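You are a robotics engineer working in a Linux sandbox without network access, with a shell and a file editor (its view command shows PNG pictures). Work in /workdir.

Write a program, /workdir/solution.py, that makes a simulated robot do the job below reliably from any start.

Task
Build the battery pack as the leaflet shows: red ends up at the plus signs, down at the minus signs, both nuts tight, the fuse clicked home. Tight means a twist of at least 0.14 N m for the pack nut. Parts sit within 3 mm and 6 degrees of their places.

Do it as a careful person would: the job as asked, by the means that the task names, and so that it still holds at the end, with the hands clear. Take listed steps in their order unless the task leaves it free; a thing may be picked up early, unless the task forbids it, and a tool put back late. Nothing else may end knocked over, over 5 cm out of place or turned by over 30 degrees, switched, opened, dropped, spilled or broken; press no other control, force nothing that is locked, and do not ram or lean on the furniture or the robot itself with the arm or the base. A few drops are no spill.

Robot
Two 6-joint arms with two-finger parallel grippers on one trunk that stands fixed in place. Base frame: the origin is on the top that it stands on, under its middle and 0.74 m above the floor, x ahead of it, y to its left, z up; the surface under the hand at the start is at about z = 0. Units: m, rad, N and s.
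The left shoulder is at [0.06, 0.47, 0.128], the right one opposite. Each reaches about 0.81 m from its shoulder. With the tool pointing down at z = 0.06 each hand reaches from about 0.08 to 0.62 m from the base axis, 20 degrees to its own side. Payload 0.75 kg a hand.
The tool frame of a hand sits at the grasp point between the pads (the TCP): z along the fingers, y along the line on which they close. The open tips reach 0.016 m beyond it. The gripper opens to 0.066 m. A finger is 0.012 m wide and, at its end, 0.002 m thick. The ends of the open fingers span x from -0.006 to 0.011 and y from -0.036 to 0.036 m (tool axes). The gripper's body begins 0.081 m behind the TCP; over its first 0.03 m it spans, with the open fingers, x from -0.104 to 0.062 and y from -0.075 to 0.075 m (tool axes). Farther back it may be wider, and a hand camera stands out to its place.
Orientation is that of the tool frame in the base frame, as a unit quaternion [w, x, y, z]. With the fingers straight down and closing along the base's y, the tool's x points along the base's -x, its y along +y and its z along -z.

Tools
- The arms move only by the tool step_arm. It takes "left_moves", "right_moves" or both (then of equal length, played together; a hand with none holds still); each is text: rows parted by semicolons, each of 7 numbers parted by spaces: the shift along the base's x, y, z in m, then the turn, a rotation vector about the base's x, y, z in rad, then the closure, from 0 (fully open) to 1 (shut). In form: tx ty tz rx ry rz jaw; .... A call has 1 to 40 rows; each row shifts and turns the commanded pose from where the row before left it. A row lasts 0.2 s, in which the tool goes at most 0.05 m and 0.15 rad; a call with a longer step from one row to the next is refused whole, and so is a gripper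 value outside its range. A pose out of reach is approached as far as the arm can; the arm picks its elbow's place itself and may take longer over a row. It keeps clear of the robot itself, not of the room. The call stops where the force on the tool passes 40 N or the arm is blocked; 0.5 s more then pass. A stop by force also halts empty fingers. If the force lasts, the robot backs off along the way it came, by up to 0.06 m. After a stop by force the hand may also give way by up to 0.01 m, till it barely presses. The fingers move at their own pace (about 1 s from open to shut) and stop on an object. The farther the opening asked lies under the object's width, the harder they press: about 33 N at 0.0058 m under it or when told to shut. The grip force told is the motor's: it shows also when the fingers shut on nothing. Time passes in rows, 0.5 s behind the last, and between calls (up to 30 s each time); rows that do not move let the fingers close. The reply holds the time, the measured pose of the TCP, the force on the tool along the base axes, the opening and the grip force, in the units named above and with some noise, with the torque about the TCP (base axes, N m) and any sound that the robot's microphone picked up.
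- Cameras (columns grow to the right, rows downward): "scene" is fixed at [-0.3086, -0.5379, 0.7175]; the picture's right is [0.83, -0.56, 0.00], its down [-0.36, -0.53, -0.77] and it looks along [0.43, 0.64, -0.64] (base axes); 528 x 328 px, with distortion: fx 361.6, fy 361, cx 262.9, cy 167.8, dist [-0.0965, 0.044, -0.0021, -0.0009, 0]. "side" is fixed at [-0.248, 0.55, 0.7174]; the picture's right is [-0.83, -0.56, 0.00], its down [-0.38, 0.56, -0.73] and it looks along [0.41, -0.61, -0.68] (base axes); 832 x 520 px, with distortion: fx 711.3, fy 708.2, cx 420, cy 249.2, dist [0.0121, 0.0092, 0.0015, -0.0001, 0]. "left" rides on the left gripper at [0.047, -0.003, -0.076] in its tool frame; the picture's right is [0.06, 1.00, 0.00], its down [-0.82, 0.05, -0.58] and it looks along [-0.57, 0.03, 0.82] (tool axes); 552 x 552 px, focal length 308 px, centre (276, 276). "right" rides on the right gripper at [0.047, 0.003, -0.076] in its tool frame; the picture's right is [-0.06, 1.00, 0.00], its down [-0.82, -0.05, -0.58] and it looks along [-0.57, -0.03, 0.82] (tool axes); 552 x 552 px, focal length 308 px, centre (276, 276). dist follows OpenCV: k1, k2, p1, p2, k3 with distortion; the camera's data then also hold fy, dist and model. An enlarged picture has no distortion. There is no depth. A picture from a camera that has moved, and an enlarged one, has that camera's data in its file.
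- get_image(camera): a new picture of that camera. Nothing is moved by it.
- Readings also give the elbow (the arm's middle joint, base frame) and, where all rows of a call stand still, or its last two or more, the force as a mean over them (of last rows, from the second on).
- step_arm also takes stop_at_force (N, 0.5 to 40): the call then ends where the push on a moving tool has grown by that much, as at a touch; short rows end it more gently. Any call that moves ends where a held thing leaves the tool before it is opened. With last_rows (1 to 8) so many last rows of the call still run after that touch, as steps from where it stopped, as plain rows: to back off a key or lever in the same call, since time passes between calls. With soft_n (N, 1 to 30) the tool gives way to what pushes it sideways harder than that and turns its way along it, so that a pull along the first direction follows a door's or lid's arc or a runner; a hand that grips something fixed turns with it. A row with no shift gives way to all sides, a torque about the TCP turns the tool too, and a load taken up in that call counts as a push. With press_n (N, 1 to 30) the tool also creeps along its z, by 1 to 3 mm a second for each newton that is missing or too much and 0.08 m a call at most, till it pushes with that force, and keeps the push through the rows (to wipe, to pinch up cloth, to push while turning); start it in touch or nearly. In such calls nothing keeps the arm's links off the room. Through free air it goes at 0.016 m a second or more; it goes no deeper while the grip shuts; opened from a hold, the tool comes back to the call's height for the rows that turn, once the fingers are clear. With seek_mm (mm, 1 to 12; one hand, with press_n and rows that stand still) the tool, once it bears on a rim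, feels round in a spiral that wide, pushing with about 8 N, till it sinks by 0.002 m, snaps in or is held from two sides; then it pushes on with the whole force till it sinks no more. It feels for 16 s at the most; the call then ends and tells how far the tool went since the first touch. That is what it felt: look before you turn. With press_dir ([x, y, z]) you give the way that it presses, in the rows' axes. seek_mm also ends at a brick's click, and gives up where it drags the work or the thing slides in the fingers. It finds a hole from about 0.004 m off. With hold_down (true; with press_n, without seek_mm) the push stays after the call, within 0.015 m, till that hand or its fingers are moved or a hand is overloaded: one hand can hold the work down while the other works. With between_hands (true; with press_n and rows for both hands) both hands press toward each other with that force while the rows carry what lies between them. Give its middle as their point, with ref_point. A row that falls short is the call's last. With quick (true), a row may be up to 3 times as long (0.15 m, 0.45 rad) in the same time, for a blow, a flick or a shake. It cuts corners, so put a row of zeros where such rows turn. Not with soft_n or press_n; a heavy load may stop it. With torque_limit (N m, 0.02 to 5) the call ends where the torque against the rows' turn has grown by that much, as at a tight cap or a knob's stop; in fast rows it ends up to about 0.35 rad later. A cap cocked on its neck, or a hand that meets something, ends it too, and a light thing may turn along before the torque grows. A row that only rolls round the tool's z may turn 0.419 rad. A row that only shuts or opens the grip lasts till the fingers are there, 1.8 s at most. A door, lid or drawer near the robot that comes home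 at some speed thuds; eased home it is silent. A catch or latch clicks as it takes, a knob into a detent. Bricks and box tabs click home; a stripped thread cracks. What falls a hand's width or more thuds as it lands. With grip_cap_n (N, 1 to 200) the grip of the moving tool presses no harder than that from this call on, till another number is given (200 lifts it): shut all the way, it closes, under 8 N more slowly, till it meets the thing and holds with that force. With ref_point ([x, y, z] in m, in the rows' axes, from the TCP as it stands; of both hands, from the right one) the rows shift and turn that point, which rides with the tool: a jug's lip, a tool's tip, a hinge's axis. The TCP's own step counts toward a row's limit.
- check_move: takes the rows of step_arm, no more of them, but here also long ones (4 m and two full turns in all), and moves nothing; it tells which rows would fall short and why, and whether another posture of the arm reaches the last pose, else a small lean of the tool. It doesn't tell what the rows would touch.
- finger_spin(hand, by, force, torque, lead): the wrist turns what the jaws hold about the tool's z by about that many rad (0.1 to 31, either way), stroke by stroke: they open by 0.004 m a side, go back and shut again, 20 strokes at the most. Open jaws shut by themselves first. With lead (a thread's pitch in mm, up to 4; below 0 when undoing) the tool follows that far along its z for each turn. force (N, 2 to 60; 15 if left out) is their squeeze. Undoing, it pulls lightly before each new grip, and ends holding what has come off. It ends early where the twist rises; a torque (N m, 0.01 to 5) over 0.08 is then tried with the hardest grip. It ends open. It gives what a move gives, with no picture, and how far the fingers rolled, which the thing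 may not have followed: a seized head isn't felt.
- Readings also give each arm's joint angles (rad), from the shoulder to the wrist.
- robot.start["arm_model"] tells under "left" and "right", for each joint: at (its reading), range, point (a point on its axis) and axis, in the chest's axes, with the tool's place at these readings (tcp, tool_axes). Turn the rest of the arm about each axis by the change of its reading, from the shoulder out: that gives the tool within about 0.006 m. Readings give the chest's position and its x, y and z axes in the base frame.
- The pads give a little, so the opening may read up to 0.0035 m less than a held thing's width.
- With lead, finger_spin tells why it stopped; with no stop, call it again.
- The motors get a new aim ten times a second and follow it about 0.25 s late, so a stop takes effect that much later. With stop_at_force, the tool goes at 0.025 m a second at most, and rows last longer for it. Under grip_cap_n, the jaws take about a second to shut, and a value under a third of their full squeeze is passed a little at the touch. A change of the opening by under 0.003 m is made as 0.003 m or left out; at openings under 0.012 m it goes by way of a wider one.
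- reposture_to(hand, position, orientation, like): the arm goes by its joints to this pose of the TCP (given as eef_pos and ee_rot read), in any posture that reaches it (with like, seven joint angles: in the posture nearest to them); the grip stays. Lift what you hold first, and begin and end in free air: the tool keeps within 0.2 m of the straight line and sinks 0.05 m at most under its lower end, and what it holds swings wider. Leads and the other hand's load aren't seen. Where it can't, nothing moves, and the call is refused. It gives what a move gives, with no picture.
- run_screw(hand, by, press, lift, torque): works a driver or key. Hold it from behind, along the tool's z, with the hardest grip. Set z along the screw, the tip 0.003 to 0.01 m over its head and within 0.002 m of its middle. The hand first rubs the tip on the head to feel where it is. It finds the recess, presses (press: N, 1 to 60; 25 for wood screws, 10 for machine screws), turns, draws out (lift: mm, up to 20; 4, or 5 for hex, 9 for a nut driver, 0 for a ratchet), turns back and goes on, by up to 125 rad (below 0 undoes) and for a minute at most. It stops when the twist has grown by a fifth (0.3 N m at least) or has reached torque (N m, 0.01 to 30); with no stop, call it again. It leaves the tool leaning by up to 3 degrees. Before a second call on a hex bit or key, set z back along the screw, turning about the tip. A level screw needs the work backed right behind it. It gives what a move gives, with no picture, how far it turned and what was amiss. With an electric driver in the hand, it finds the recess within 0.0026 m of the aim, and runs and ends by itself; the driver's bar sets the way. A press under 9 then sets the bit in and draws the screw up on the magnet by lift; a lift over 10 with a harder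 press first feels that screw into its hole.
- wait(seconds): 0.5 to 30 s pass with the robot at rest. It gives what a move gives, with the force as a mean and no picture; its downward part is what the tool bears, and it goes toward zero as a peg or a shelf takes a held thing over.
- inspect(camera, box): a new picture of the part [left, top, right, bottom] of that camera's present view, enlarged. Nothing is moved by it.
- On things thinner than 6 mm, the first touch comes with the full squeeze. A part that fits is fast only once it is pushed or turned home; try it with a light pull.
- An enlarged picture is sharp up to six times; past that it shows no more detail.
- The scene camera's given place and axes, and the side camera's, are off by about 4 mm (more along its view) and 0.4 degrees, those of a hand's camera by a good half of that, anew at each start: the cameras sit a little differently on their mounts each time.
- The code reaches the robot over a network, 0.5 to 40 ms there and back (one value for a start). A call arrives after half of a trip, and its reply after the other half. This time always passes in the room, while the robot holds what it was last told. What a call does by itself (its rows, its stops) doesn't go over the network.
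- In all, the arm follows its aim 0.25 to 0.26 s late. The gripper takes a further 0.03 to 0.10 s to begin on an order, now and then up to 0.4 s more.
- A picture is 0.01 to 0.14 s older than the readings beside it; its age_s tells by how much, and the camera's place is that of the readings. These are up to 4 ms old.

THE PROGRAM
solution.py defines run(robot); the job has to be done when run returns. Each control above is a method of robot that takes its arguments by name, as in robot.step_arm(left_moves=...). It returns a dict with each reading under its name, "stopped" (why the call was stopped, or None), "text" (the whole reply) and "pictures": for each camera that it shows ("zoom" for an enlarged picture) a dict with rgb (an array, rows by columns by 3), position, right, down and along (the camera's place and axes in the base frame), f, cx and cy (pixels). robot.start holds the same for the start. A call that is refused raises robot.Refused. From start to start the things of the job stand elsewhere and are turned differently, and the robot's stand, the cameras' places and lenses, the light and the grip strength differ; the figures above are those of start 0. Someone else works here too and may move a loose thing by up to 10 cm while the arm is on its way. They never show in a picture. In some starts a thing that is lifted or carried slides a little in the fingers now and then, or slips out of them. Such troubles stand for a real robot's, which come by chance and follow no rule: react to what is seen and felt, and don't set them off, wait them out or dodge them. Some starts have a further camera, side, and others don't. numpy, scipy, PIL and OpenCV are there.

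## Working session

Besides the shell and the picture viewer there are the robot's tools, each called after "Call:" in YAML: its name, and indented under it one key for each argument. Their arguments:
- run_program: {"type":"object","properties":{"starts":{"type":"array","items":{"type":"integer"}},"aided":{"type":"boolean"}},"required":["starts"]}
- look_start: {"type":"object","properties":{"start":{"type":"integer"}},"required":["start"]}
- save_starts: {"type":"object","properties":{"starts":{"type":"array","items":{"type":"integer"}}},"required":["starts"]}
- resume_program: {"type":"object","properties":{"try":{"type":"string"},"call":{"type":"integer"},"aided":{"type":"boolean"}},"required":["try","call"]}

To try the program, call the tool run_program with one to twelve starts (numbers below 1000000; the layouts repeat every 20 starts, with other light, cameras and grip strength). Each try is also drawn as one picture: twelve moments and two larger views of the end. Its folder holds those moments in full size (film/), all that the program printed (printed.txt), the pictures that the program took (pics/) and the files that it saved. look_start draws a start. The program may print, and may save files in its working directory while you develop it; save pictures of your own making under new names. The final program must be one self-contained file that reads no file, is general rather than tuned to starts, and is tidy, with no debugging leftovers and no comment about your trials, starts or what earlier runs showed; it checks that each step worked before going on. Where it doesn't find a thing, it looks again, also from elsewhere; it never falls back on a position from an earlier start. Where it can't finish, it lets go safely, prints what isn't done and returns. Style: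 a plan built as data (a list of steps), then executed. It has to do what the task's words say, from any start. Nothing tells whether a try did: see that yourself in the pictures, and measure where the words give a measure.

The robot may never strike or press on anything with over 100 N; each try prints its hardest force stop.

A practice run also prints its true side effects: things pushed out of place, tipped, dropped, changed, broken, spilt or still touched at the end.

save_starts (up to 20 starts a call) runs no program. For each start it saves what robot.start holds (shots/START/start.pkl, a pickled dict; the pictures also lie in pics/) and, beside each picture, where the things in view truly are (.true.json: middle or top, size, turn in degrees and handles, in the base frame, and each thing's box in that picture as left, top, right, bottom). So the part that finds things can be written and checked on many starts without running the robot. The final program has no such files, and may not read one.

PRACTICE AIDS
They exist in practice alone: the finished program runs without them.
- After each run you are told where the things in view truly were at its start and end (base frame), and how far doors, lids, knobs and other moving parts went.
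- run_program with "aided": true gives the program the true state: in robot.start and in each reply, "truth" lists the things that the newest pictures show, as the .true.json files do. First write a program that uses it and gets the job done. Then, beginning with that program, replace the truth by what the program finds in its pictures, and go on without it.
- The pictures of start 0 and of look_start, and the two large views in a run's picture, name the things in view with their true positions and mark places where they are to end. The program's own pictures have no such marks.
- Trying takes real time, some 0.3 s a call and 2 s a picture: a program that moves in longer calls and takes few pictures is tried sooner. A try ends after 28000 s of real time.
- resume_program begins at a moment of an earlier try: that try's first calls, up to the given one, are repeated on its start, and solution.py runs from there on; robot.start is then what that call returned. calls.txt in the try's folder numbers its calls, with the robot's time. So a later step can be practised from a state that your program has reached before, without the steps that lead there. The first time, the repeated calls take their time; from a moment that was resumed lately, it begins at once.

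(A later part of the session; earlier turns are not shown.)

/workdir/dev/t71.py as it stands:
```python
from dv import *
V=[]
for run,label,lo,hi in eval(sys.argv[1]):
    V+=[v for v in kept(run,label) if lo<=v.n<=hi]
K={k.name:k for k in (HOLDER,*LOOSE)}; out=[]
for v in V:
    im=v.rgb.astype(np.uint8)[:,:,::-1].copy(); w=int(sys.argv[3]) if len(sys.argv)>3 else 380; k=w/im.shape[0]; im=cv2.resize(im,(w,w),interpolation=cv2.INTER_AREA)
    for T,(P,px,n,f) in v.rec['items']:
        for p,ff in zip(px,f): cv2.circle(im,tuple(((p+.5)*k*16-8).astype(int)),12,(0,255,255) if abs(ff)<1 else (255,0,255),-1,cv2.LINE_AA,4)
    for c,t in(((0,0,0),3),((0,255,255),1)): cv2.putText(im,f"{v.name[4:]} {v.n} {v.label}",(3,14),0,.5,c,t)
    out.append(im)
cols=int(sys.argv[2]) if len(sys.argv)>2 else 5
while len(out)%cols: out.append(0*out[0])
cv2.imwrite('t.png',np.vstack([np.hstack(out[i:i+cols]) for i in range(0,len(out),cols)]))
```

Call:
run_program:
  starts: [102,104,105,106,107,109,112,113,114,116,117,118]
  aided: false

```text
start 102: the program ran to its end; ended at 1506 s after 871 calls; force stops 0; side effects: none; picture: runs/033_start102/film.png
truly, at the start (base frame, m): cell holder middle [0.198, -0.002, 0.047], turned 127.0 degrees; pack cell middle [0.103, 0.239, 0.037], turned 16.0 degrees; pack cell middle [0.176, 0.278, 0.037], turned 32.0 degrees; pack cell middle [0.133, 0.278, 0.037], turned -139.0 degrees; pack cell middle [0.201, 0.11, 0.033], turned -128.0 degrees; pack cell middle [0.102, 0.179, 0.037], turned -79.0 degrees; pack cell middle [0.224, 0.145, 0.037], turned 25.0 degrees; contact plate middle [0.25, -0.19, 0.009], turned -90.0 degrees; protection board middle [0.205, -0.284, 0.013], turned 110.0 degrees; blade fuse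 middle [0.118, -0.24, 0.014], turned -90.0 degrees; pack nut middle [0.16, -0.14, 0.011], turned 171.0 degrees; pack nut middle [0.118, -0.185, 0.011], turned -90.0 degrees; battery pack leaflet middle [0.427, 0.024, 0.133], turned -93.0 degrees; lid tray middle [0.19, -0.19, 0.008], turned -90.0 degrees; cell tray middle [0.17, 0.205, 0.009], turned -90.0 degrees
truly, at the end (base frame, m): cell holder middle [0.19, 0.009, 0.047], turned 137.0 degrees; pack cell middle [0.198, 0.017, 0.041], turned 48.0 degrees; pack cell middle [0.216, 0.001, 0.041], turned -72.0 degrees; pack cell middle [0.181, 0.033, 0.041], turned 118.0 degrees; pack cell middle [0.182, 0.0, 0.041], turned -37.0 degrees; pack cell middle [0.164, 0.016, 0.041], turned 98.0 degrees; pack cell middle [0.199, -0.017, 0.041], turned 173.0 degrees; contact plate middle [0.19, 0.008, 0.074], turned 137.0 degrees; protection board middle [0.19, 0.008, 0.085], turned 137.0 degrees; blade fuse middle [0.196, 0.015, 0.094], turned 137.0 degrees; pack nut middle [0.152, 0.044, 0.089], turned -2.0 degrees; pack nut middle [0.228, -0.027, 0.089], turned 119.0 degrees; lid tray middle [0.19, -0.19, 0.008], turned -90.0 degrees; cell tray middle [0.17, 0.206, 0.009], turned -90.0 degrees; battery pack leaflet middle [0.427, 0.024, 0.133], turned -93.0 degrees
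Trouble while trying to put on a nut: the nut is not seen in the fingers.
Trouble while trying to put on a nut: the nut is not seen in the fingers.
The pack is built.

start 104: the program ran to its end; ended at 1430 s after 829 calls; force stops 0; side effects: none; picture: runs/033_start104/film.png
truly, at the start (base frame, m): cell holder middle [0.257, 0.055, 0.047], turned 136.0 degrees; pack cell middle [0.289, 0.347, 0.033], turned -153.0 degrees; pack cell middle [0.239, 0.216, 0.037], turned -123.0 degrees; pack cell middle [0.181, 0.192, 0.037], turned 159.0 degrees; pack cell middle [0.316, 0.288, 0.037], turned -51.0 degrees; pack cell middle [0.303, 0.232, 0.037], turned -77.0 degrees; pack cell middle [0.246, 0.157, 0.033], turned -131.0 degrees; contact plate middle [0.294, -0.154, 0.009], turned -94.0 degrees; protection board middle [0.218, -0.091, 0.018], turned -28.0 degrees; blade fuse middle [0.159, -0.195, 0.014], turned -94.0 degrees; pack nut middle [0.124, -0.041, 0.007], turned 53.0 degrees; pack nut middle [0.146, -0.141, 0.011], turned -117.0 degrees; battery pack leaflet middle [0.481, 0.142, 0.133], turned -93.0 degrees; cell tray middle [0.246, 0.253, 0.009], turned -95.0 degrees; lid tray middle [0.234, -0.15, 0.008], turned -94.0 degrees
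truly, at the end (base frame, m): cell holder middle [0.257, 0.022, 0.047], turned 153.0 degrees; pack cell middle [0.242, 0.043, 0.041], turned 74.0 degrees; pack cell middle [0.231, 0.021, 0.041], turned -39.0 degrees; pack cell middle [0.273, 0.0, 0.041], turned -155.0 degrees; pack cell middle [0.284, 0.021, 0.041], turned -92.0 degrees; pack cell middle [0.252, 0.011, 0.041], turned 111.0 degrees; contact plate middle [0.257, 0.021, 0.074], turned 153.0 degrees; protection board middle [0.257, 0.021, 0.085], turned 153.0 degrees; blade fuse middle [0.261, 0.029, 0.094], turned 152.0 degrees; pack nut middle [0.211, 0.045, 0.089], turned 90.0 degrees; pack nut middle [0.304, -0.002, 0.089], turned -150.0 degrees; cell tray middle [0.246, 0.253, 0.009], turned -95.0 degrees; lid tray middle [0.235, -0.151, 0.008], turned -94.0 degrees; battery pack leaflet middle [0.481, 0.141, 0.133], turned -92.0 degrees
Trouble while trying to put on a nut: no way is clear for the right hand.
The pack is built.

start 105: the program ran to its end; ended at 1393 s after 808 calls; force stops 0; side effects: none; picture: runs/033_start105/film.png
truly, at the start (base frame, m): cell holder middle [0.285, 0.049, 0.047], turned 178.0 degrees; pack cell middle [0.348, 0.159, 0.033], turned 136.0 degrees; pack cell middle [0.29, 0.197, 0.037], turned 92.0 degrees; pack cell middle [0.232, 0.161, 0.033], turned -170.0 degrees; pack cell middle [0.293, 0.298, 0.037], turned -172.0 degrees; pack cell middle [0.278, 0.239, 0.037], turned 55.0 degrees; pack cell middle [0.325, 0.205, 0.037], turned -90.0 degrees; contact plate middle [0.35, -0.14, 0.009], turned -90.0 degrees; protection board middle [0.307, -0.205, 0.017], turned -115.0 degrees; blade fuse middle [0.218, -0.19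, 0.014], turned -90.0 degrees; pack nut middle [0.225, -0.063, 0.011], turned -131.0 degrees; pack nut middle [0.202, -0.164, 0.011], turned 173.0 degrees; lid tray middle [0.29, -0.14, 0.008], turned -90.0 degrees; cell tray middle [0.29, 0.255, 0.009], turned -90.0 degrees; battery pack leaflet middle [0.529, 0.126, 0.133], turned -90.0 degrees
truly, at the end (base frame, m): cell holder middle [0.227, 0.0, 0.047], turned 154.0 degrees; pack cell middle [0.243, -0.022, 0.041], turned 108.0 degrees; pack cell middle [0.2, -0.001, 0.041], turned 62.0 degrees; pack cell middle [0.222, -0.011, 0.041], turned -91.0 degrees; pack cell middle [0.211, 0.021, 0.041], turned -125.0 degrees; pack cell middle [0.254, -0.001, 0.041], turned 30.0 degrees; pack cell middle [0.233, 0.01, 0.041], turned 2.0 degrees; contact plate middle [0.227, -0.001, 0.074], turned -26.0 degrees; protection board middle [0.227, -0.001, 0.085], turned 154.0 degrees; blade fuse middle [0.23, 0.007, 0.094], turned 153.0 degrees; pack nut middle [0.274, -0.023, 0.089], turned 134.0 degrees; pack nut middle [0.18, 0.023, 0.089], turned 166.0 degrees; cell tray middle [0.29, 0.256, 0.009], turned -90.0 degrees; lid tray middle [0.289, -0.144, 0.008], turned -89.0 degrees; battery pack leaflet middle [0.529, 0.126, 0.133], turned -90.0 degrees
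The pack is built.

start 106: the program ran to its end; ended at 1343 s after 765 calls; force stops 0; side effects: none; picture: runs/033_start106/film.png
truly, at the start (base frame, m): cell holder middle [0.231, 0.053, 0.047], turned -35.0 degrees; pack cell middle [0.205, 0.305, 0.037], turned -90.0 degrees; pack cell middle [0.205, 0.255, 0.037], turned -90.0 degrees; pack cell middle [0.3, 0.255, 0.037], turned 166.0 degrees; pack cell middle [0.304, 0.322, 0.037], turned -29.0 degrees; pack cell middle [0.241, 0.207, 0.037], turned -25.0 degrees; pack cell middle [0.306, 0.209, 0.037], turned -176.0 degrees; contact plate middle [0.3, -0.14, 0.009], turned -90.0 degrees; protection board middle [0.28, -0.227, 0.014], turned -162.0 degrees; blade fuse middle [0.168, -0.19, 0.014], turned -90.0 degrees; pack nut middle [0.188, -0.126, 0.011], turned 78.0 degrees; pack nut middle [0.236, -0.159, 0.011], turned -169.0 degrees; lid tray middle [0.24, -0.14, 0.008], turned -90.0 degrees; battery pack leaflet middle [0.482, 0.123, 0.133], turned -93.0 degrees; cell tray middle [0.24, 0.255, 0.009], turned -90.0 degrees
truly, at the end (base frame, m): cell holder middle [0.219, 0.011, 0.047], turned -39.0 degrees; pack cell middle [0.193, 0.017, 0.041], turned 140.0 degrees; pack cell middle [0.245, 0.005, 0.041], turned 49.0 degrees; pack cell middle [0.212, 0.001, 0.041], turned -84.0 degrees; pack cell middle [0.23, -0.014, 0.041], turned 7.0 degrees; pack cell middle [0.227, 0.02, 0.041], turned 40.0 degrees; pack cell middle [0.208, 0.035, 0.041], turned -46.0 degrees; contact plate middle [0.22, 0.011, 0.074], turned -39.0 degrees; protection board middle [0.22, 0.01, 0.085], turned -39.0 degrees; blade fuse middle [0.214, 0.004, 0.094], turned 141.0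 degrees; pack nut middle [0.179, 0.043, 0.089], turned 93.0 degrees; pack nut middle [0.26, -0.022, 0.089], turned 64.0 degrees; cell tray middle [0.24, 0.255, 0.009], turned -90.0 degrees; lid tray middle [0.239, -0.142, 0.008], turned -90.0 degrees; battery pack leaflet middle [0.482, 0.123, 0.133], turned -93.0 degrees
The pack is built.

start 107: the program ran to its end; ended at 1639 s after 934 calls; force stops 0; side effects: none; picture: runs/033_start107/film.png
truly, at the start (base frame, m): cell holder middle [0.275, 0.062, 0.047], turned 171.0 degrees; pack cell middle [0.2, 0.2, 0.033], turned 32.0 degrees; pack cell middle [0.234, 0.16, 0.033], turned -16.0 degrees; pack cell middle [0.345, 0.321, 0.037], turned 73.0 degrees; pack cell middle [0.291, 0.205, 0.037], turned -123.0 degrees; pack cell middle [0.292, 0.241, 0.037], turned -173.0 degrees; pack cell middle [0.2, 0.335, 0.033], turned 75.0 degrees; contact plate middle [0.35, -0.14, 0.009], turned -90.0 degrees; protection board middle [0.341, -0.229, 0.014], turned -103.0 degrees; blade fuse middle [0.218, -0.19, 0.014], turned -90.0 degrees; pack nut middle [0.246, -0.068, 0.011], turned 34.0 degrees; pack nut middle [0.176, -0.125, 0.009], turned -89.0 degrees; lid tray middle [0.29, -0.14, 0.008], turned -90.0 degrees; battery pack leaflet middle [0.535, 0.09, 0.133], turned -86.0 degrees; cell tray middle [0.29, 0.255, 0.009], turned -90.0 degrees
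truly, at the end (base frame, m): cell holder middle [0.249, 0.001, 0.047], turned 152.0 degrees; pack cell middle [0.265, -0.021, 0.041], turned 149.0 degrees; pack cell middle [0.244, -0.01, 0.041], turned 46.0 degrees; pack cell middle [0.234, 0.022, 0.041], turned -61.0 degrees; pack cell middle [0.223, 0.001, 0.041], turned -100.0 degrees; pack cell middle [0.255, 0.011, 0.041], turned 86.0 degrees; pack cell middle [0.276, 0.0, 0.041], turned -56.0 degrees; contact plate middle [0.249, 0.0, 0.074], turned -28.0 degrees; protection board middle [0.249, 0.0, 0.085], turned 152.0 degrees; blade fuse middle [0.253, 0.008, 0.094], turned -29.0 degrees; pack nut middle [0.203, 0.025, 0.089], turned 59.0 degrees; pack nut middle [0.296, -0.023, 0.089], turned 64.0 degrees; cell tray middle [0.29, 0.255, 0.009], turned -90.0 degrees; lid tray middle [0.288, -0.144, 0.008], turned -90.0 degrees
Trouble while trying to tighten the first nut: the right hand is held up.
Trouble while trying to tighten the first nut: the right hand is held up.
Trouble while trying to tighten the first nut: the right hand is held up.
The pack is built.

start 109: the program ran to its end; ended at 1311 s after 781 calls; force stops 0; side effects: none; picture: runs/033_start109/film.png
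truly, at the start (base frame, m): cell holder middle [0.276, 0.05, 0.047], turned 88.0 degrees; pack cell middle [0.349, 0.309, 0.037], turned 162.0 degrees; pack cell middle [0.272, 0.24, 0.037], turned 86.0 degrees; pack cell middle [0.323, 0.159, 0.033], turned -34.0 degrees; pack cell middle [0.296, 0.301, 0.037], turned -21.0 degrees; pack cell middle [0.357, 0.222, 0.037], turned -154.0 degrees; pack cell middle [0.29, 0.201, 0.037], turned 50.0 degrees; contact plate middle [0.35, -0.14, 0.009], turned -90.0 degrees; protection board middle [0.356, -0.081, 0.018], turned 168.0 degrees; blade fuse middle [0.218, -0.19, 0.014], turned -90.0 degrees; pack nut middle [0.201, -0.083, 0.011], turned -171.0 degrees; pack nut middle [0.218, -0.135, 0.011], turned -90.0 degrees; battery pack leaflet middle [0.537, 0.002, 0.133], turned -89.0 degrees; lid tray middle [0.29, -0.14, 0.008], turned -90.0 degrees; cell tray middle [0.29, 0.255, 0.009], turned -90.0 degrees
truly, at the end (base frame, m): cell holder middle [0.222, 0.039, 0.047], turned 127.0 degrees; pack cell middle [0.217, 0.065, 0.041], turned -176.0 degrees; pack cell middle [0.198, 0.05, 0.041], turned 57.0 degrees; pack cell middle [0.212, 0.032, 0.041], turned -175.0 degrees; pack cell middle [0.246, 0.027, 0.041], turned -86.0 degrees; pack cell middle [0.231, 0.046, 0.041], turned -19.0 degrees; pack cell middle [0.227, 0.013, 0.041], turned 92.0 degrees; contact plate middle [0.221, 0.039, 0.074], turned 127.0 degrees; protection board middle [0.221, 0.039, 0.085], turned 127.0 degrees; blade fuse middle [0.228, 0.044, 0.094], turned 127.0 degrees; pack nut middle [0.19, 0.08, 0.089], turned 101.0 degrees; pack nut middle [0.253, -0.002, 0.089], turned 38.0 degrees; cell tray middle [0.29, 0.255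, 0.009], turned -90.0 degrees; lid tray middle [0.29, -0.14, 0.008], turned -90.0 degrees
The pack is built.

start 112: the program ran to its end; ended at 1349 s after 748 calls; force stops 0; side effects: none; picture: runs/033_start112/film.png
truly, at the start (base frame, m): cell holder middle [0.251, 0.017, 0.047], turned 121.0 degrees; pack cell middle [0.233, 0.259, 0.037], turned 110.0 degrees; pack cell middle [0.281, 0.254, 0.037], turned -84.0 degrees; pack cell middle [0.292, 0.194, 0.037], turned -179.0 degrees; pack cell middle [0.395, 0.283, 0.033], turned -115.0 degrees; pack cell middle [0.379, 0.223, 0.033], turned 54.0 degrees; pack cell middle [0.316, 0.236, 0.037], turned 91.0 degrees; contact plate middle [0.349, -0.188, 0.009], turned -87.0 degrees; protection board middle [0.281, -0.134, 0.018], turned 142.0 degrees; blade fuse middle [0.22, -0.245, 0.014], turned -87.0 degrees; pack nut middle [0.195, -0.119, 0.011], turned 162.0 degrees; pack nut middle [0.217, -0.19, 0.011], turned -87.0 degrees; lid tray middle [0.289, -0.191, 0.008], turned -87.0 degrees; battery pack leaflet middle [0.546, 0.054, 0.133], turned -91.0 degrees; cell tray middle [0.29, 0.205, 0.009], turned -90.0 degrees
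truly, at the end (base frame, m): cell holder middle [0.232, 0.012, 0.047], turned 137.0 degrees; pack cell middle [0.241, 0.02, 0.041], turned 87.0 degrees; pack cell middle [0.207, 0.018, 0.041], turned -123.0 degrees; pack cell middle [0.224, 0.002, 0.041], turned 49.0 degrees; pack cell middle [0.223, 0.036, 0.041], turned -80.0 degrees; pack cell middle [0.258, 0.004, 0.041], turned -77.0 degrees; pack cell middle [0.242, -0.014, 0.041], turned -120.0 degrees; contact plate middle [0.232, 0.011, 0.074], turned 137.0 degrees; protection board middle [0.232, 0.011, 0.085], turned 137.0 degrees; blade fuse middle [0.238, 0.018, 0.094], turned 137.0 degrees; pack nut middle [0.194, 0.047, 0.089], turned -80.0 degrees; pack nut middle [0.271, -0.024, 0.089], turned -129.0 degrees; cell tray middle [0.29, 0.205, 0.009], turned -90.0 degrees; lid tray middle [0.289, -0.191, 0.008], turned -87.0 degrees
Trouble while trying to put in a cell: the cell slipped out of the fingers.
The pack is built.

start 113: the program ran to its end; ended at 1298 s after 732 calls; force stops 0; side effects: none; picture: runs/033_start113/film.png
truly, at the start (base frame, m): cell holder middle [0.323, 0.061, 0.047], turned 8.0 degrees; pack cell middle [0.297, 0.317, 0.037], turned 113.0 degrees; pack cell middle [0.285, 0.27, 0.037], turned -51.0 degrees; pack cell middle [0.263, 0.204, 0.037], turned -92.0 degrees; pack cell middle [0.342, 0.324, 0.037], turned 137.0 degrees; pack cell middle [0.234, 0.297, 0.037], turned 120.0 degrees; pack cell middle [0.365, 0.193, 0.037], turned -40.0 degrees; contact plate middle [0.349, -0.141, 0.009], turned -91.0 degrees; protection board middle [0.299, -0.067, 0.016], turned -161.0 degrees; blade fuse middle [0.217, -0.189, 0.014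], turned -91.0 degrees; pack nut middle [0.217, -0.061, 0.011], turned 105.0 degrees; pack nut middle [0.218, -0.134, 0.011], turned -91.0 degrees; cell tray middle [0.299, 0.253, 0.009], turned -92.0 degrees; lid tray middle [0.289, -0.14, 0.008], turned -91.0 degrees; battery pack leaflet middle [0.541, 0.09, 0.133], turned -87.0 degrees
truly, at the end (base frame, m): cell holder middle [0.236, 0.004, 0.047], turned -45.0 degrees; pack cell middle [0.211, 0.012, 0.041], turned 146.0 degrees; pack cell middle [0.261, -0.004, 0.041], turned -170.0 degrees; pack cell middle [0.245, 0.012, 0.041], turned 133.0 degrees; pack cell middle [0.244, -0.022, 0.041], turned -11.0 degrees; pack cell middle [0.228, -0.005, 0.041], turned 72.0 degrees; pack cell middle [0.228, 0.029, 0.041], turned 174.0 degrees; contact plate middle [0.237, 0.004, 0.074], turned -45.0 degrees; protection board middle [0.237, 0.004, 0.085], turned -45.0 degrees; blade fuse middle [0.23, -0.002, 0.094], turned 134.0 degrees; pack nut middle [0.273, -0.033, 0.089], turned -50.0 degrees; pack nut middle [0.199, 0.04, 0.089], turned -123.0 degrees; cell tray middle [0.299, 0.253, 0.009], turned -92.0 degrees; lid tray middle [0.286, -0.151, 0.008], turned -88.0 degrees
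The pack is built.

start 114: the program ran to its end; ended at 1295 s after 522 calls; force stops 0; side effects: none; picture: runs/033_start114/film.png
truly, at the start (base frame, m): cell holder middle [0.226, 0.084, 0.047], turned -127.0 degrees; pack cell middle [0.218, 0.351, 0.033], turned -41.0 degrees; pack cell middle [0.24, 0.235, 0.037], turned -42.0 degrees; pack cell middle [0.173, 0.207, 0.037], turned -171.0 degrees; pack cell middle [0.308, 0.193, 0.037], turned 132.0 degrees; pack cell middle [0.15, 0.298, 0.033], turned -31.0 degrees; pack cell middle [0.306, 0.238, 0.037], turned 25.0 degrees; contact plate middle [0.289, -0.128, 0.009], turned -100.0 degrees; protection board middle [0.161, -0.059, 0.016], turned -18.0 degrees; blade fuse middle [0.168, -0.19, 0.014], turned -90.0 degrees; pack nut middle [0.168, -0.085, 0.011], turned -90.0 degrees; pack nut middle [0.168, -0.135, 0.011], turned -90.0 degrees; lid tray middle [0.24, -0.14, 0.008], turned -90.0 degrees; battery pack leaflet middle [0.486, 0.184, 0.133], turned -89.0 degrees; cell tray middle [0.24, 0.255, 0.009], turned -90.0 degrees
truly, at the end (base frame, m): 
Trouble while trying to put in a cell: the cell slipped out of the fingers.
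Trouble while trying to put in a cell: the right arm does not reach.
Trouble while trying to put on the contact plate: the plate slipped out of the fingers.
Trouble while trying to put on the contact plate: the plate is not where it was.
Trouble while trying to put on the contact plate: the plate is not where it was.
Trouble while trying to put on the contact plate: the plate is not where it was.
Trouble while trying to put on the contact plate: the plate is not where it was.
Trouble while trying to put on the contact plate: the plate is not where it was.
Trouble while trying to put on the contact plate: the plate is not where it was.
Trouble while trying to put on the contact plate: the plate is not where it was.
Trouble while trying to put on the contact plate: the plate is not where it was.
Trouble while trying to put on the contact plate: the plate is not where it was.
Not done: put on the contact plate; put on the board; put on a nut; run a nut down; put on a nut; run a nut down; tighten the second nut; tighten the first nut; push in the fuse; take the hands away.

start 116: the program ran to its end; ended at 1352 s after 748 calls; force stops 0; side effects: none; picture: runs/033_start116/film.png
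truly, at the start (base frame, m): cell holder middle [0.238, -0.002, 0.047], turned 115.0 degrees; pack cell middle [0.149, 0.137, 0.033], turned 110.0 degrees; pack cell middle [0.264, 0.133, 0.037], turned -138.0 degrees; pack cell middle [0.224, 0.229, 0.037], turned -63.0 degrees; pack cell middle [0.275, 0.255, 0.037], turned -90.0 degrees; pack cell middle [0.261, 0.222, 0.037], turned -18.0 degrees; pack cell middle [0.365, 0.262, 0.009], turned -92.0 degrees; contact plate middle [0.3, -0.205, 0.009], turned -87.0 degrees; protection board middle [0.267, -0.243, 0.019], turned 109.0 degrees; blade fuse middle [0.171, -0.263, 0.014], turned -87.0 degrees; pack nut middle [0.165, -0.158, 0.011], turned -87.0 degrees; pack nut middle [0.201, -0.21, 0.011], turned -81.0 degrees; battery pack leaflet middle [0.495, 0.094, 0.133], turned -91.0 degrees; cell tray middle [0.24, 0.205, 0.009], turned -90.0 degrees; lid tray middle [0.24, -0.209, 0.008], turned -87.0 degrees
truly, at the end (base frame, m): cell holder middle [0.222, 0.008, 0.047], turned 122.0 degrees; pack cell middle [0.224, -0.018, 0.041], turned 64.0 degrees; pack cell middle [0.211, 0.002, 0.041], turned -77.0 degrees; pack cell middle [0.199, 0.022, 0.041], turned -111.0 degrees; pack cell middle [0.245, -0.006, 0.041], turned -149.0 degrees; pack cell middle [0.232, 0.014, 0.041], turned 65.0 degrees; pack cell middle [0.219, 0.035, 0.041], turned -89.0 degrees; contact plate middle [0.221, 0.008, 0.074], turned 122.0 degrees; protection board middle [0.221, 0.008, 0.085], turned 122.0 degrees; blade fuse middle [0.228, 0.013, 0.094], turned 122.0 degrees; pack nut middle [0.249, -0.036, 0.089], turned 64.0 degrees; pack nut middle [0.194, 0.052, 0.089], turned -4.0 degrees; lid tray middle [0.24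, -0.209, 0.008], turned -87.0 degrees; cell tray middle [0.24, 0.205, 0.009], turned -90.0 degrees; battery pack leaflet middle [0.495, 0.094, 0.133], turned -91.0 degrees
The pack is built.

start 117: the program ran to its end; ended at 1662 s after 917 calls; force stops 0; side effects: none; picture: runs/033_start117/film.png
truly, at the start (base frame, m): cell holder middle [0.213, 0.014, 0.047], turned -18.0 degrees; pack cell middle [0.204, 0.228, 0.037], turned -179.0 degrees; pack cell middle [0.149, 0.292, 0.033], turned 0.0 degrees; pack cell middle [0.18, 0.14, 0.037], turned -162.0 degrees; pack cell middle [0.15, 0.187, 0.033], turned -116.0 degrees; pack cell middle [0.275, 0.205, 0.037], turned -90.0 degrees; pack cell middle [0.327, 0.112, 0.033], turned -164.0 degrees; contact plate middle [0.3, -0.19, 0.009], turned -90.0 degrees; protection board middle [0.258, -0.29, 0.012], turned 23.0 degrees; blade fuse middle [0.168, -0.24, 0.014], turned -90.0 degrees; pack nut middle [0.168, -0.135, 0.011], turned -90.0 degrees; pack nut middle [0.121, -0.189, 0.007], turned 50.0 degrees; lid tray middle [0.24, -0.19, 0.008], turned -90.0 degrees; battery pack leaflet middle [0.485, 0.097, 0.133], turned -87.0 degrees; cell tray middle [0.24, 0.205, 0.009], turned -90.0 degrees
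truly, at the end (base frame, m): cell holder middle [0.211, 0.008, 0.047], turned -40.0 degrees; pack cell middle [0.237, 0.002, 0.041], turned -97.0 degrees; pack cell middle [0.203, -0.001, 0.041], turned -115.0 degrees; pack cell middle [0.219, 0.017, 0.041], turned -82.0 degrees; pack cell middle [0.222, -0.016, 0.041], turned -119.0 degrees; pack cell middle [0.185, 0.014, 0.041], turned 84.0 degrees; pack cell middle [0.2, 0.033, 0.041], turned -9.0 degrees; contact plate middle [0.212, 0.008, 0.074], turned 140.0 degrees; protection board middle [0.212, 0.008, 0.085], turned -40.0 degrees; blade fuse middle [0.206, 0.001, 0.094], turned -39.0 degrees; pack nut middle [0.171, 0.041, 0.089], turned 108.0 degrees; pack nut middle [0.251, -0.025, 0.089], turned -51.0 degrees; cell tray middle [0.237, 0.208, 0.009], turned -88.0 degrees; lid tray middle [0.241, -0.19, 0.008], turned -90.0 degrees; battery pack leaflet middle [0.485, 0.097, 0.133], turned -87.0 degrees
Trouble while trying to put in a cell: the cell slipped out of the fingers.
Trouble while trying to put in a cell: the cell slipped out of the fingers.
Trouble while trying to tighten the second nut: the holder is not where it was.
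The pack is built.

start 118: the program ran to its end; ended at 1248 s after 713 calls; force stops 0; side effects: none; picture: runs/033_start118/film.png
truly, at the start (base frame, m): cell holder middle [0.222, 0.046, 0.047], turned 179.0 degrees; pack cell middle [0.187, 0.217, 0.037], turned 161.0 degrees; pack cell middle [0.266, 0.286, 0.037], turned -17.0 degrees; pack cell middle [0.234, 0.183, 0.037], turned -101.0 degrees; pack cell middle [0.329, 0.166, 0.033], turned -121.0 degrees; pack cell middle [0.195, 0.16, 0.033], turned 93.0 degrees; pack cell middle [0.275, 0.205, 0.037], turned -90.0 degrees; contact plate middle [0.3, -0.14, 0.009], turned -90.0 degrees; protection board middle [0.179, -0.113, 0.021], turned 36.0 degrees; blade fuse middle [0.168, -0.19, 0.014], turned -90.0 degrees; pack nut middle [0.168, -0.085, 0.011], turned -90.0 degrees; battery pack leaflet middle [0.482, 0.038, 0.133], turned -92.0 degrees; lid tray middle [0.24, -0.14, 0.008], turned -90.0 degrees; cell tray middle [0.24, 0.255, 0.009], turned -90.0 degrees
truly, at the end (base frame, m): cell holder middle [0.211, 0.015, 0.047], turned 155.0 degrees; pack cell middle [0.238, 0.016, 0.041], turned 149.0 degrees; pack cell middle [0.195, 0.036, 0.041], turned -129.0 degrees; pack cell middle [0.227, -0.006, 0.041], turned -60.0 degrees; pack cell middle [0.184, 0.014, 0.041], turned 6.0 degrees; pack cell middle [0.206, 0.004, 0.041], turned -23.0 degrees; pack cell middle [0.216, 0.026, 0.041], turned 7.0 degrees; contact plate middle [0.21, 0.015, 0.074], turned -25.0 degrees; protection board middle [0.21, 0.015, 0.085], turned 155.0 degrees; blade fuse middle [0.214, 0.023, 0.094], turned 154.0 degrees; pack nut middle [0.258, -0.007, 0.089], turned 40.0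 degrees; pack nut middle [0.164, 0.037, 0.089], turned -66.0 degrees; cell tray middle [0.239, 0.256, 0.009], turned -90.0 degrees; lid tray middle [0.24, -0.14, 0.008], turned -90.0 degrees; battery pack leaflet middle [0.482, 0.038, 0.133], turned -92.0 degrees
The pack is built.
```

```bash
cd /workdir/runs; grep -v "steer\| try\|>>" 033_start114/trace.txt | sed -n '/step 9/,$p' | cut -c1-190 | head -30; grep " try plate" 033_start114/trace.txt | sed -n 1,14p | cut -c1-150
```

```text
[332   734] ==== step 9 put on the contact plate
[332   734] pick plate right [ 287.82 -127.31   14.54] yaw -100.335
[334   743]   sight plate 0.977 335 moved [ 0.72 -0.35 -1.06  0.82 -0.7   0.2 ] [ 288.54 -127.66   13.48]
[338   750]   closed on plate right 0.053 [-0.17 -0.32 -0.17  0.09  0.21 -0.15]
[341   759]   in hand plate 0.987 315 off [ 0.7  -0.04 -0.22  0.02  0.07 -0.  ] 0.053
[342   759]   sight holder 0.847 100 moved [-0.11 -0.04 -0.45 -0.02  0.1   0.04] [199.97  28.74  -0.3 ]
[343   759]   guide 0.812 52 [ 0.11  0.02 -0.02  0.    0.01 -0.03]
[344   762] TROUBLE the plate slipped out of the fingers
[358   802]   sight holder 0.805 265 moved [ 1.07  0.27 -0.35  0.14 -0.09  0.08] [200.34  29.     0.08]
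[359   802]   sight plate 0.058 20 moved [ 2.22  1.48 -1.78 -0.36 -0.04  0.04] [202.47  30.4   76.6 ]
[361   805]   examine plate None [222.73 121.94   2.03] [-0. -0. -1.] []
[361   805] TROUBLE the plate is not where it was
[373   825] holder to [200.  10.] 173.175 from [199.2   28.79] 173.175
[373   825] pick holder right [199.2   28.79   0.38] yaw -6.825
[376   864]   sight holder 0.801 181 moved [ 0.44 -0.33 -0.22 -0.05  0.05  0.08] [199.64  28.46   0.15]
[380   872]   closed on holder right 0.052 [-0.17  0.04  0.33  0.15  0.04  0.04]
[386   880]   sight holder 0.799 191 moved [ 0.26 -0.84 -0.08 -0.14 -0.02  0.05] [200.26   9.16  -0.08]
[389   890]   sight holder 0.833 274 moved [ 0.8   0.65 -0.22  0.25 -0.08  0.01] [201.06   9.81  -0.29]
[390   890]   sight plate 0.093 23 moved [-6.1   2.52 -7.52  0.19 -0.75  0.  ] [194.83  12.19  70.48]
[392   894]   examine plate None [222.61 121.49   1.74] [-0.  0. -1.] []
[392   894] TROUBLE the plate is not where it was
[407   943]   sight holder 0.873 323 moved [ 1.29 -0.25 -0.31  0.12  0.04  0.04] [201.13   9.86  -0.05]
[408   943]   sight plate 0.048 15 moved [-8.15 -0.98 -5.35  0.34  0.33  6.05] [193.01   8.81  72.89]
[410   947]   examine plate None [222.62 121.39   1.85] [-0.  0. -1.] []
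[410   947] TROUBLE the plate is not where it was
[425   997]   sight holder 0.852 317 moved [ 1.46  0.79 -0.36  0.16  0.   -0.02] [201.24   9.94  -0.05]
[426   997]   sight plate 0.048 17 moved [-4.76  6.38 -1.24 -0.16 -0.29  4.35] [196.5   16.2   77.01]
[428  1002]   examine plate None [223.05 121.06   1.68] [-0.  0. -1.] []
[428  1002] TROUBLE the plate is not where it was
[443  1056]   sight holder 0.828 303 moved [ 1.41  0.06 -0.36  0.11 -0.06  0.02] [201.34   9.75  -0.12]
[ 27    71]   try plate False 0.0 [ 35. 146.] 0.947 142 [ 287.63 -127.7    14.55] 1.0
[176   386]   try plate False 0.0 [ 33. 144.] 0.946 141 [ 287.76 -127.55   14.72] 1.0
[215   514]   try plate False 0.0 [ 32. 144.] 0.939 139 [ 287.82 -127.31   14.54] 1.0
[355   780]   try plate False 0.0 [235. 114.] 0.397 148 [222.78 121.98   5.34] 1.0
[355   780]   try plate False 0.0 [224. 229.] 0.403 155 [220.54 121.98   9.52] 0.999
[355   780]   try plate False 0.0 [512. 206.] 0.353 42 [201.26  71.7   13.07] 0.996
[355   780]   try plate True 0.0 [235. 114.] 0.931 108 [222.73 121.94   2.03] -1.0
[373   825]   try plate False 0.0 [236. 115.] 0.394 148 [222.64 122.03   5.32] 1.0
[373   825]   try plate False 0.0 [208.  16.] 0.261 51 [161.42  96.84  11.23] 0.999
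[373   825]   try plate False 0.0 [223. 228.] 0.408 157 [221.31 121.82   7.53] 1.0
[373   825]   try plate False 0.0 [510. 207.] 0.352 39 [201.59  71.69  12.83] 0.995
[373   825]   try plate True 0.0 [236. 115.] 0.932 110 [222.66 122.03   2.22] -1.0
[373   825]   try plate True 0.0 [208.  16.] 0.274 53 [161.45  96.45  13.36] 0.971
[373   825]   try plate True 0.0 [223. 228.] 0.938 120 [222.61 121.49   1.74] -1.0
```

```bash
cd /workdir/dev; python t71.py "[('033_start114','in hand|sight holder|guide',341,344),('033_start114','survey',350,358),('033_start114','examine',360,412)]" 5 380
```

```text
(no output)
```

View /workdir/dev/t.png

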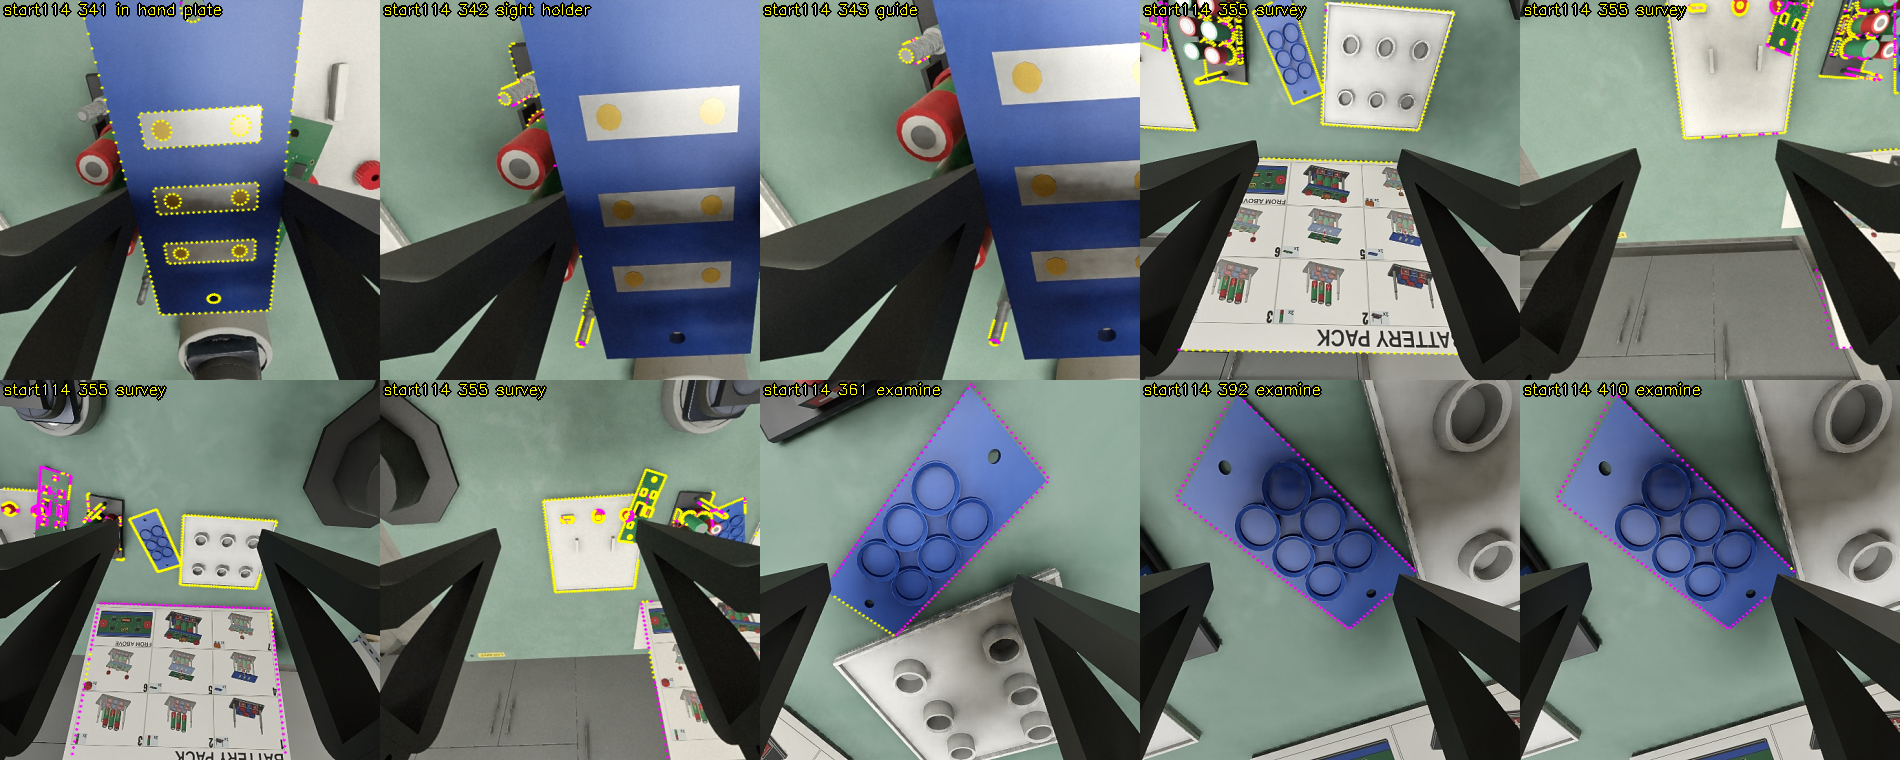

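```bash
cd /workdir/runs; grep -v "steer\| try\|>>" 033_start102/trace.txt | grep -B6 -A6 "not seen in the fingers" | cut -c1-190 | head -40; echo; grep -v " try\|>>" 033_start107/trace.txt | sed -n '/step 16/,$p' | grep -v "twist\|stroke" | cut -c1-190 | head -48; grep -v "steer\| try\|>>" 033_start117/trace.txt | grep -B5 -A3 "holder is not where" | cut -c1-190
```

```text
[388   757]   sight holder 0.715 304 moved [-1.41 -0.53 -0.61 -0.28 -0.19 -0.49] [199.31   8.62  -0.53]
[388   757] ==== step 13 put on a nut
[388   757] pick nut right [ 159.12 -142.52   15.21] yaw 61.456
[390   762]   sight nut 0.934 71 moved [ -1.2   -0.8    0.92 -11.41   7.55  -8.12] [ 157.92 -143.32   16.13]
[395   769]   closed on nut right 0.02 [ 0.65 -0.65 -0.38 -0.17  0.47 -0.07]
[399   784]   in hand nut 0.413 26 off [0.69 0.68 0.43 0.13 2.65 0.01] 0.02
[399   784] TROUBLE the nut is not seen in the fingers
[413   813]   in hand nut 0.365 23 off [0.02 0.44 1.5  0.11 0.34 0.  ] 0.02
[413   813] TROUBLE the nut is not seen in the fingers
[424   830] aside nut [  40.  -200.    12.9]
[429   841]   sight nut 0.947 72 moved [-1.69 -0.2   0.9   0.06  0.81 -0.  ] [  38.31 -200.2    13.8 ]
[431   846]   sight holder 0.679 267 moved [-0.51 -1.14 -0.92 -0.02  0.1   0.03] [200.     9.42  -0.64]
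[432   846]   sight nut 0.0 0 moved [1.71 5.14 0.   0.   0.   0.  ] [162.13  48.18  94.39]
[432   846] pick nut right [  38.31 -200.2    13.8 ] yaw -90.042
[435   854]   sight nut 0.974 74 moved [-0.39  0.28  0.02 -1.03 -0.63  0.04] [  37.92 -199.92   13.82]

[691  1223] ==== step 16 tighten the first nut
[691  1223]   twosome 2.0 0.025 right [ 61.96  36.71  59.21  -0.12  83.98 -53.35] [ 92.14  18.03 110.31 -69.31  56.78 -63.52]
[693  1233]   sight nut 0.934 71 moved [-0.14  0.59  1.25  0.03  0.05  0.  ] [210.54  27.26  95.99]
[695  1236]      steer [-0.37 -0.27  0.08 -0.22  0.26 -0.26]
[697  1239]      steer [ 0.29  0.18  0.31 -0.11 -0.32  0.29]
[700  1243]   sight nut 0.947 72 moved [-0.13  0.27  0.91 -0.04 -0.02 -0.  ] [308.48  -8.07  97.21]
[702  1246]      steer [-1.49  0.45 -6.95  0.38 -0.61 -0.32]
[702  1246] TROUBLE the right hand is held up
[716  1274]   twosome 2.0 0.025 right [ 61.93  37.2   58.42  -0.27  84.25 -53.74] [ 83.1    7.45 126.97 -98.6   27.63 -59.56]
[718  1289]   sight nut 0.855 65 moved [-1.6   0.66  2.35  0.05  0.02  0.  ] [210.57  28.03  96.37]
[720  1292]      steer [ 1.35  1.16 -0.65  0.24 -0.02  0.14]
[721  1293]      steer [-1.63  0.04 -0.95  0.1   0.32 -0.18]
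[722  1294]      steer [-0.55  0.56 -0.64  0.04  0.18  0.13]
[724  1296]      steer [-0.04  0.51  0.06  0.23  0.12  0.16]
[727  1302]   sight nut 0.947 72 moved [-1.76 -1.15  1.14 -0.02 -0.03 -0.  ] [308.56  -8.15  97.  ]
[729  1305]      steer [-2.37 -0.71 -7.82  0.2  -0.07 -0.26]
[729  1305] TROUBLE the right hand is held up
[743  1333]   twosome 2.0 0.025 right [ 61.82  37.17  58.45  -0.27  84.23 -38.97] [ 83.16   7.61 126.72 -98.23  27.75 -59.84]
[745  1346]   sight nut 0.908 69 moved [-1.74  0.68  2.05  0.06  0.04  0.  ] [210.55  27.17  96.16]
[747  1349]      steer [ 0.38  0.19 -0.24  0.02  0.06  0.01]
[749  1352]      steer [ 0.41  1.24 -1.41  0.86 -0.07  0.53]
[750  1353]      steer [ 0.4  -0.34 -0.04  0.32 -0.15  0.42]
[753  1358]   sight nut 0.961 73 moved [-1.92 -0.92  1.09 -0.02 -0.04 -0.  ] [308.6   -8.59  97.05]
[755  1361]      steer [-1.42 -0.56 -5.98  0.07 -0.6  -0.11]
[756  1362]      steer [-2.84  0.15 -6.39  0.18 -0.21 -0.11]
[757  1363]      steer [-2.85  0.1  -6.79  0.12 -0.21 -0.1 ]
[757  1363] TROUBLE the right hand is held up
[771  1390]   twosome 2.0 0.025 right [ 61.77  37.26  58.29  -0.26  84.3  -38.98] [ 83.02   7.57 126.76 -98.35  27.61 -59.84]
[773  1408]   sight nut 0.895 68 moved [-2.18  0.83  2.04  0.05  0.05  0.  ] [210.72  27.52  96.2 ]
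[775  1411]      steer [ 0.61  0.12 -0.5   0.21 -0.17 -0.  ]
[777  1414]      steer [-0.52  0.04  0.27  0.14 -0.02 -0.03]
[780  1419]   sight nut 0.908 69 moved [-2.53 -0.73  0.9  -0.02 -0.05 -0.  ] [308.58  -8.28  96.89]
[782  1422]      steer [-2.46 -0.4  -5.17  0.03 -0.22 -0.11]
[783  1423]      steer [-1.93 -0.28 -4.55  0.05 -0.22 -0.14]
[784  1424]      steer [-0.9   0.48 -5.35  0.28 -0.37 -0.2 ]
[786  1428]      steer [-0.2  -0.03 -3.72  0.22 -0.68 -0.16]
[787  1429]      steer [-0.29  0.06 -3.63  0.15 -0.84 -0.14]
[788  1430]      steer [-0.77  0.48 -4.1   0.27 -0.6  -0.21]
[791  1436]   sight nut 0.882 67 moved [-0.06  0.06 -0.54 -0.06 -0.01 -0.  ] [308.52  -8.22  96.34]
[792  1437]      steer [ 0.6  -0.54 -0.45  0.42 -0.64 -0.51]
[795  1444]   sight nut 0.987 75 moved [-0.16 -0.65  0.07 -0.03 -0.04 -0.  ] [308.36  -8.87  96.42]
[796  1446]      steer [ 0.28 -0.32 -4.46  0.36 -0.86 -0.47]
[797  1447]      steer [ 0.17 -0.64 -5.27  0.2  -0.76 -0.51]
[798  1448]      steer [ 0.03 -0.6  -5.79  0.12 -0.72 -0.47]
[803  1457]   sight nut 0.934 71 moved [-0.31 -0.44 -0.19 -0.03 -0.01 -0.  ] [308.05  -9.32  96.23]
[806  1462]      steer [-0.44  0.05 -0.03  0.08  0.09 -0.03]
[816  1475]   sight nut 0.947 72 moved [-0.1  -0.78  0.13 -0.05 -0.01 -0.  ] [307.94 -10.1   96.36]
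[817  1476]      steer [-0.54  0.26  1.96  0.42  0.45 -0.09]
[700  1332]    twist -10.51 lag 1.394 T 0.245 strayed 0.163 0.018 32.9
[701  1333]    twist -5.069 lag 1.111 T 0.175 strayed 0.077 0.019 33.1
[702  1334]    twist -0.136 lag 1.334 T 0.185 strayed 0.651 0.019 33.4
[703  1336]   twists [0.1  0.1  0.13 0.17 0.14 0.14 0.19 0.15 0.17 0.2 ] []
[709  1349]   sight holder 0.052 20 moved [-0.39  1.36  0.43 -0.04  0.09  2.84] [216.9   16.44  -0.15]
[709  1349] TROUBLE the holder is not where it was
[721  1367] holder to [210.  10.] -42.788 from [208.37  -6.08] -42.788
[721  1367] pick holder left [208.37  -6.08   0.73] yaw 137.212
[724  1379]   sight holder 0.899 250 moved [-1.5   1.58 -1.39  0.33 -0.11  0.4 ] [206.87  -4.5   -0.66]
```

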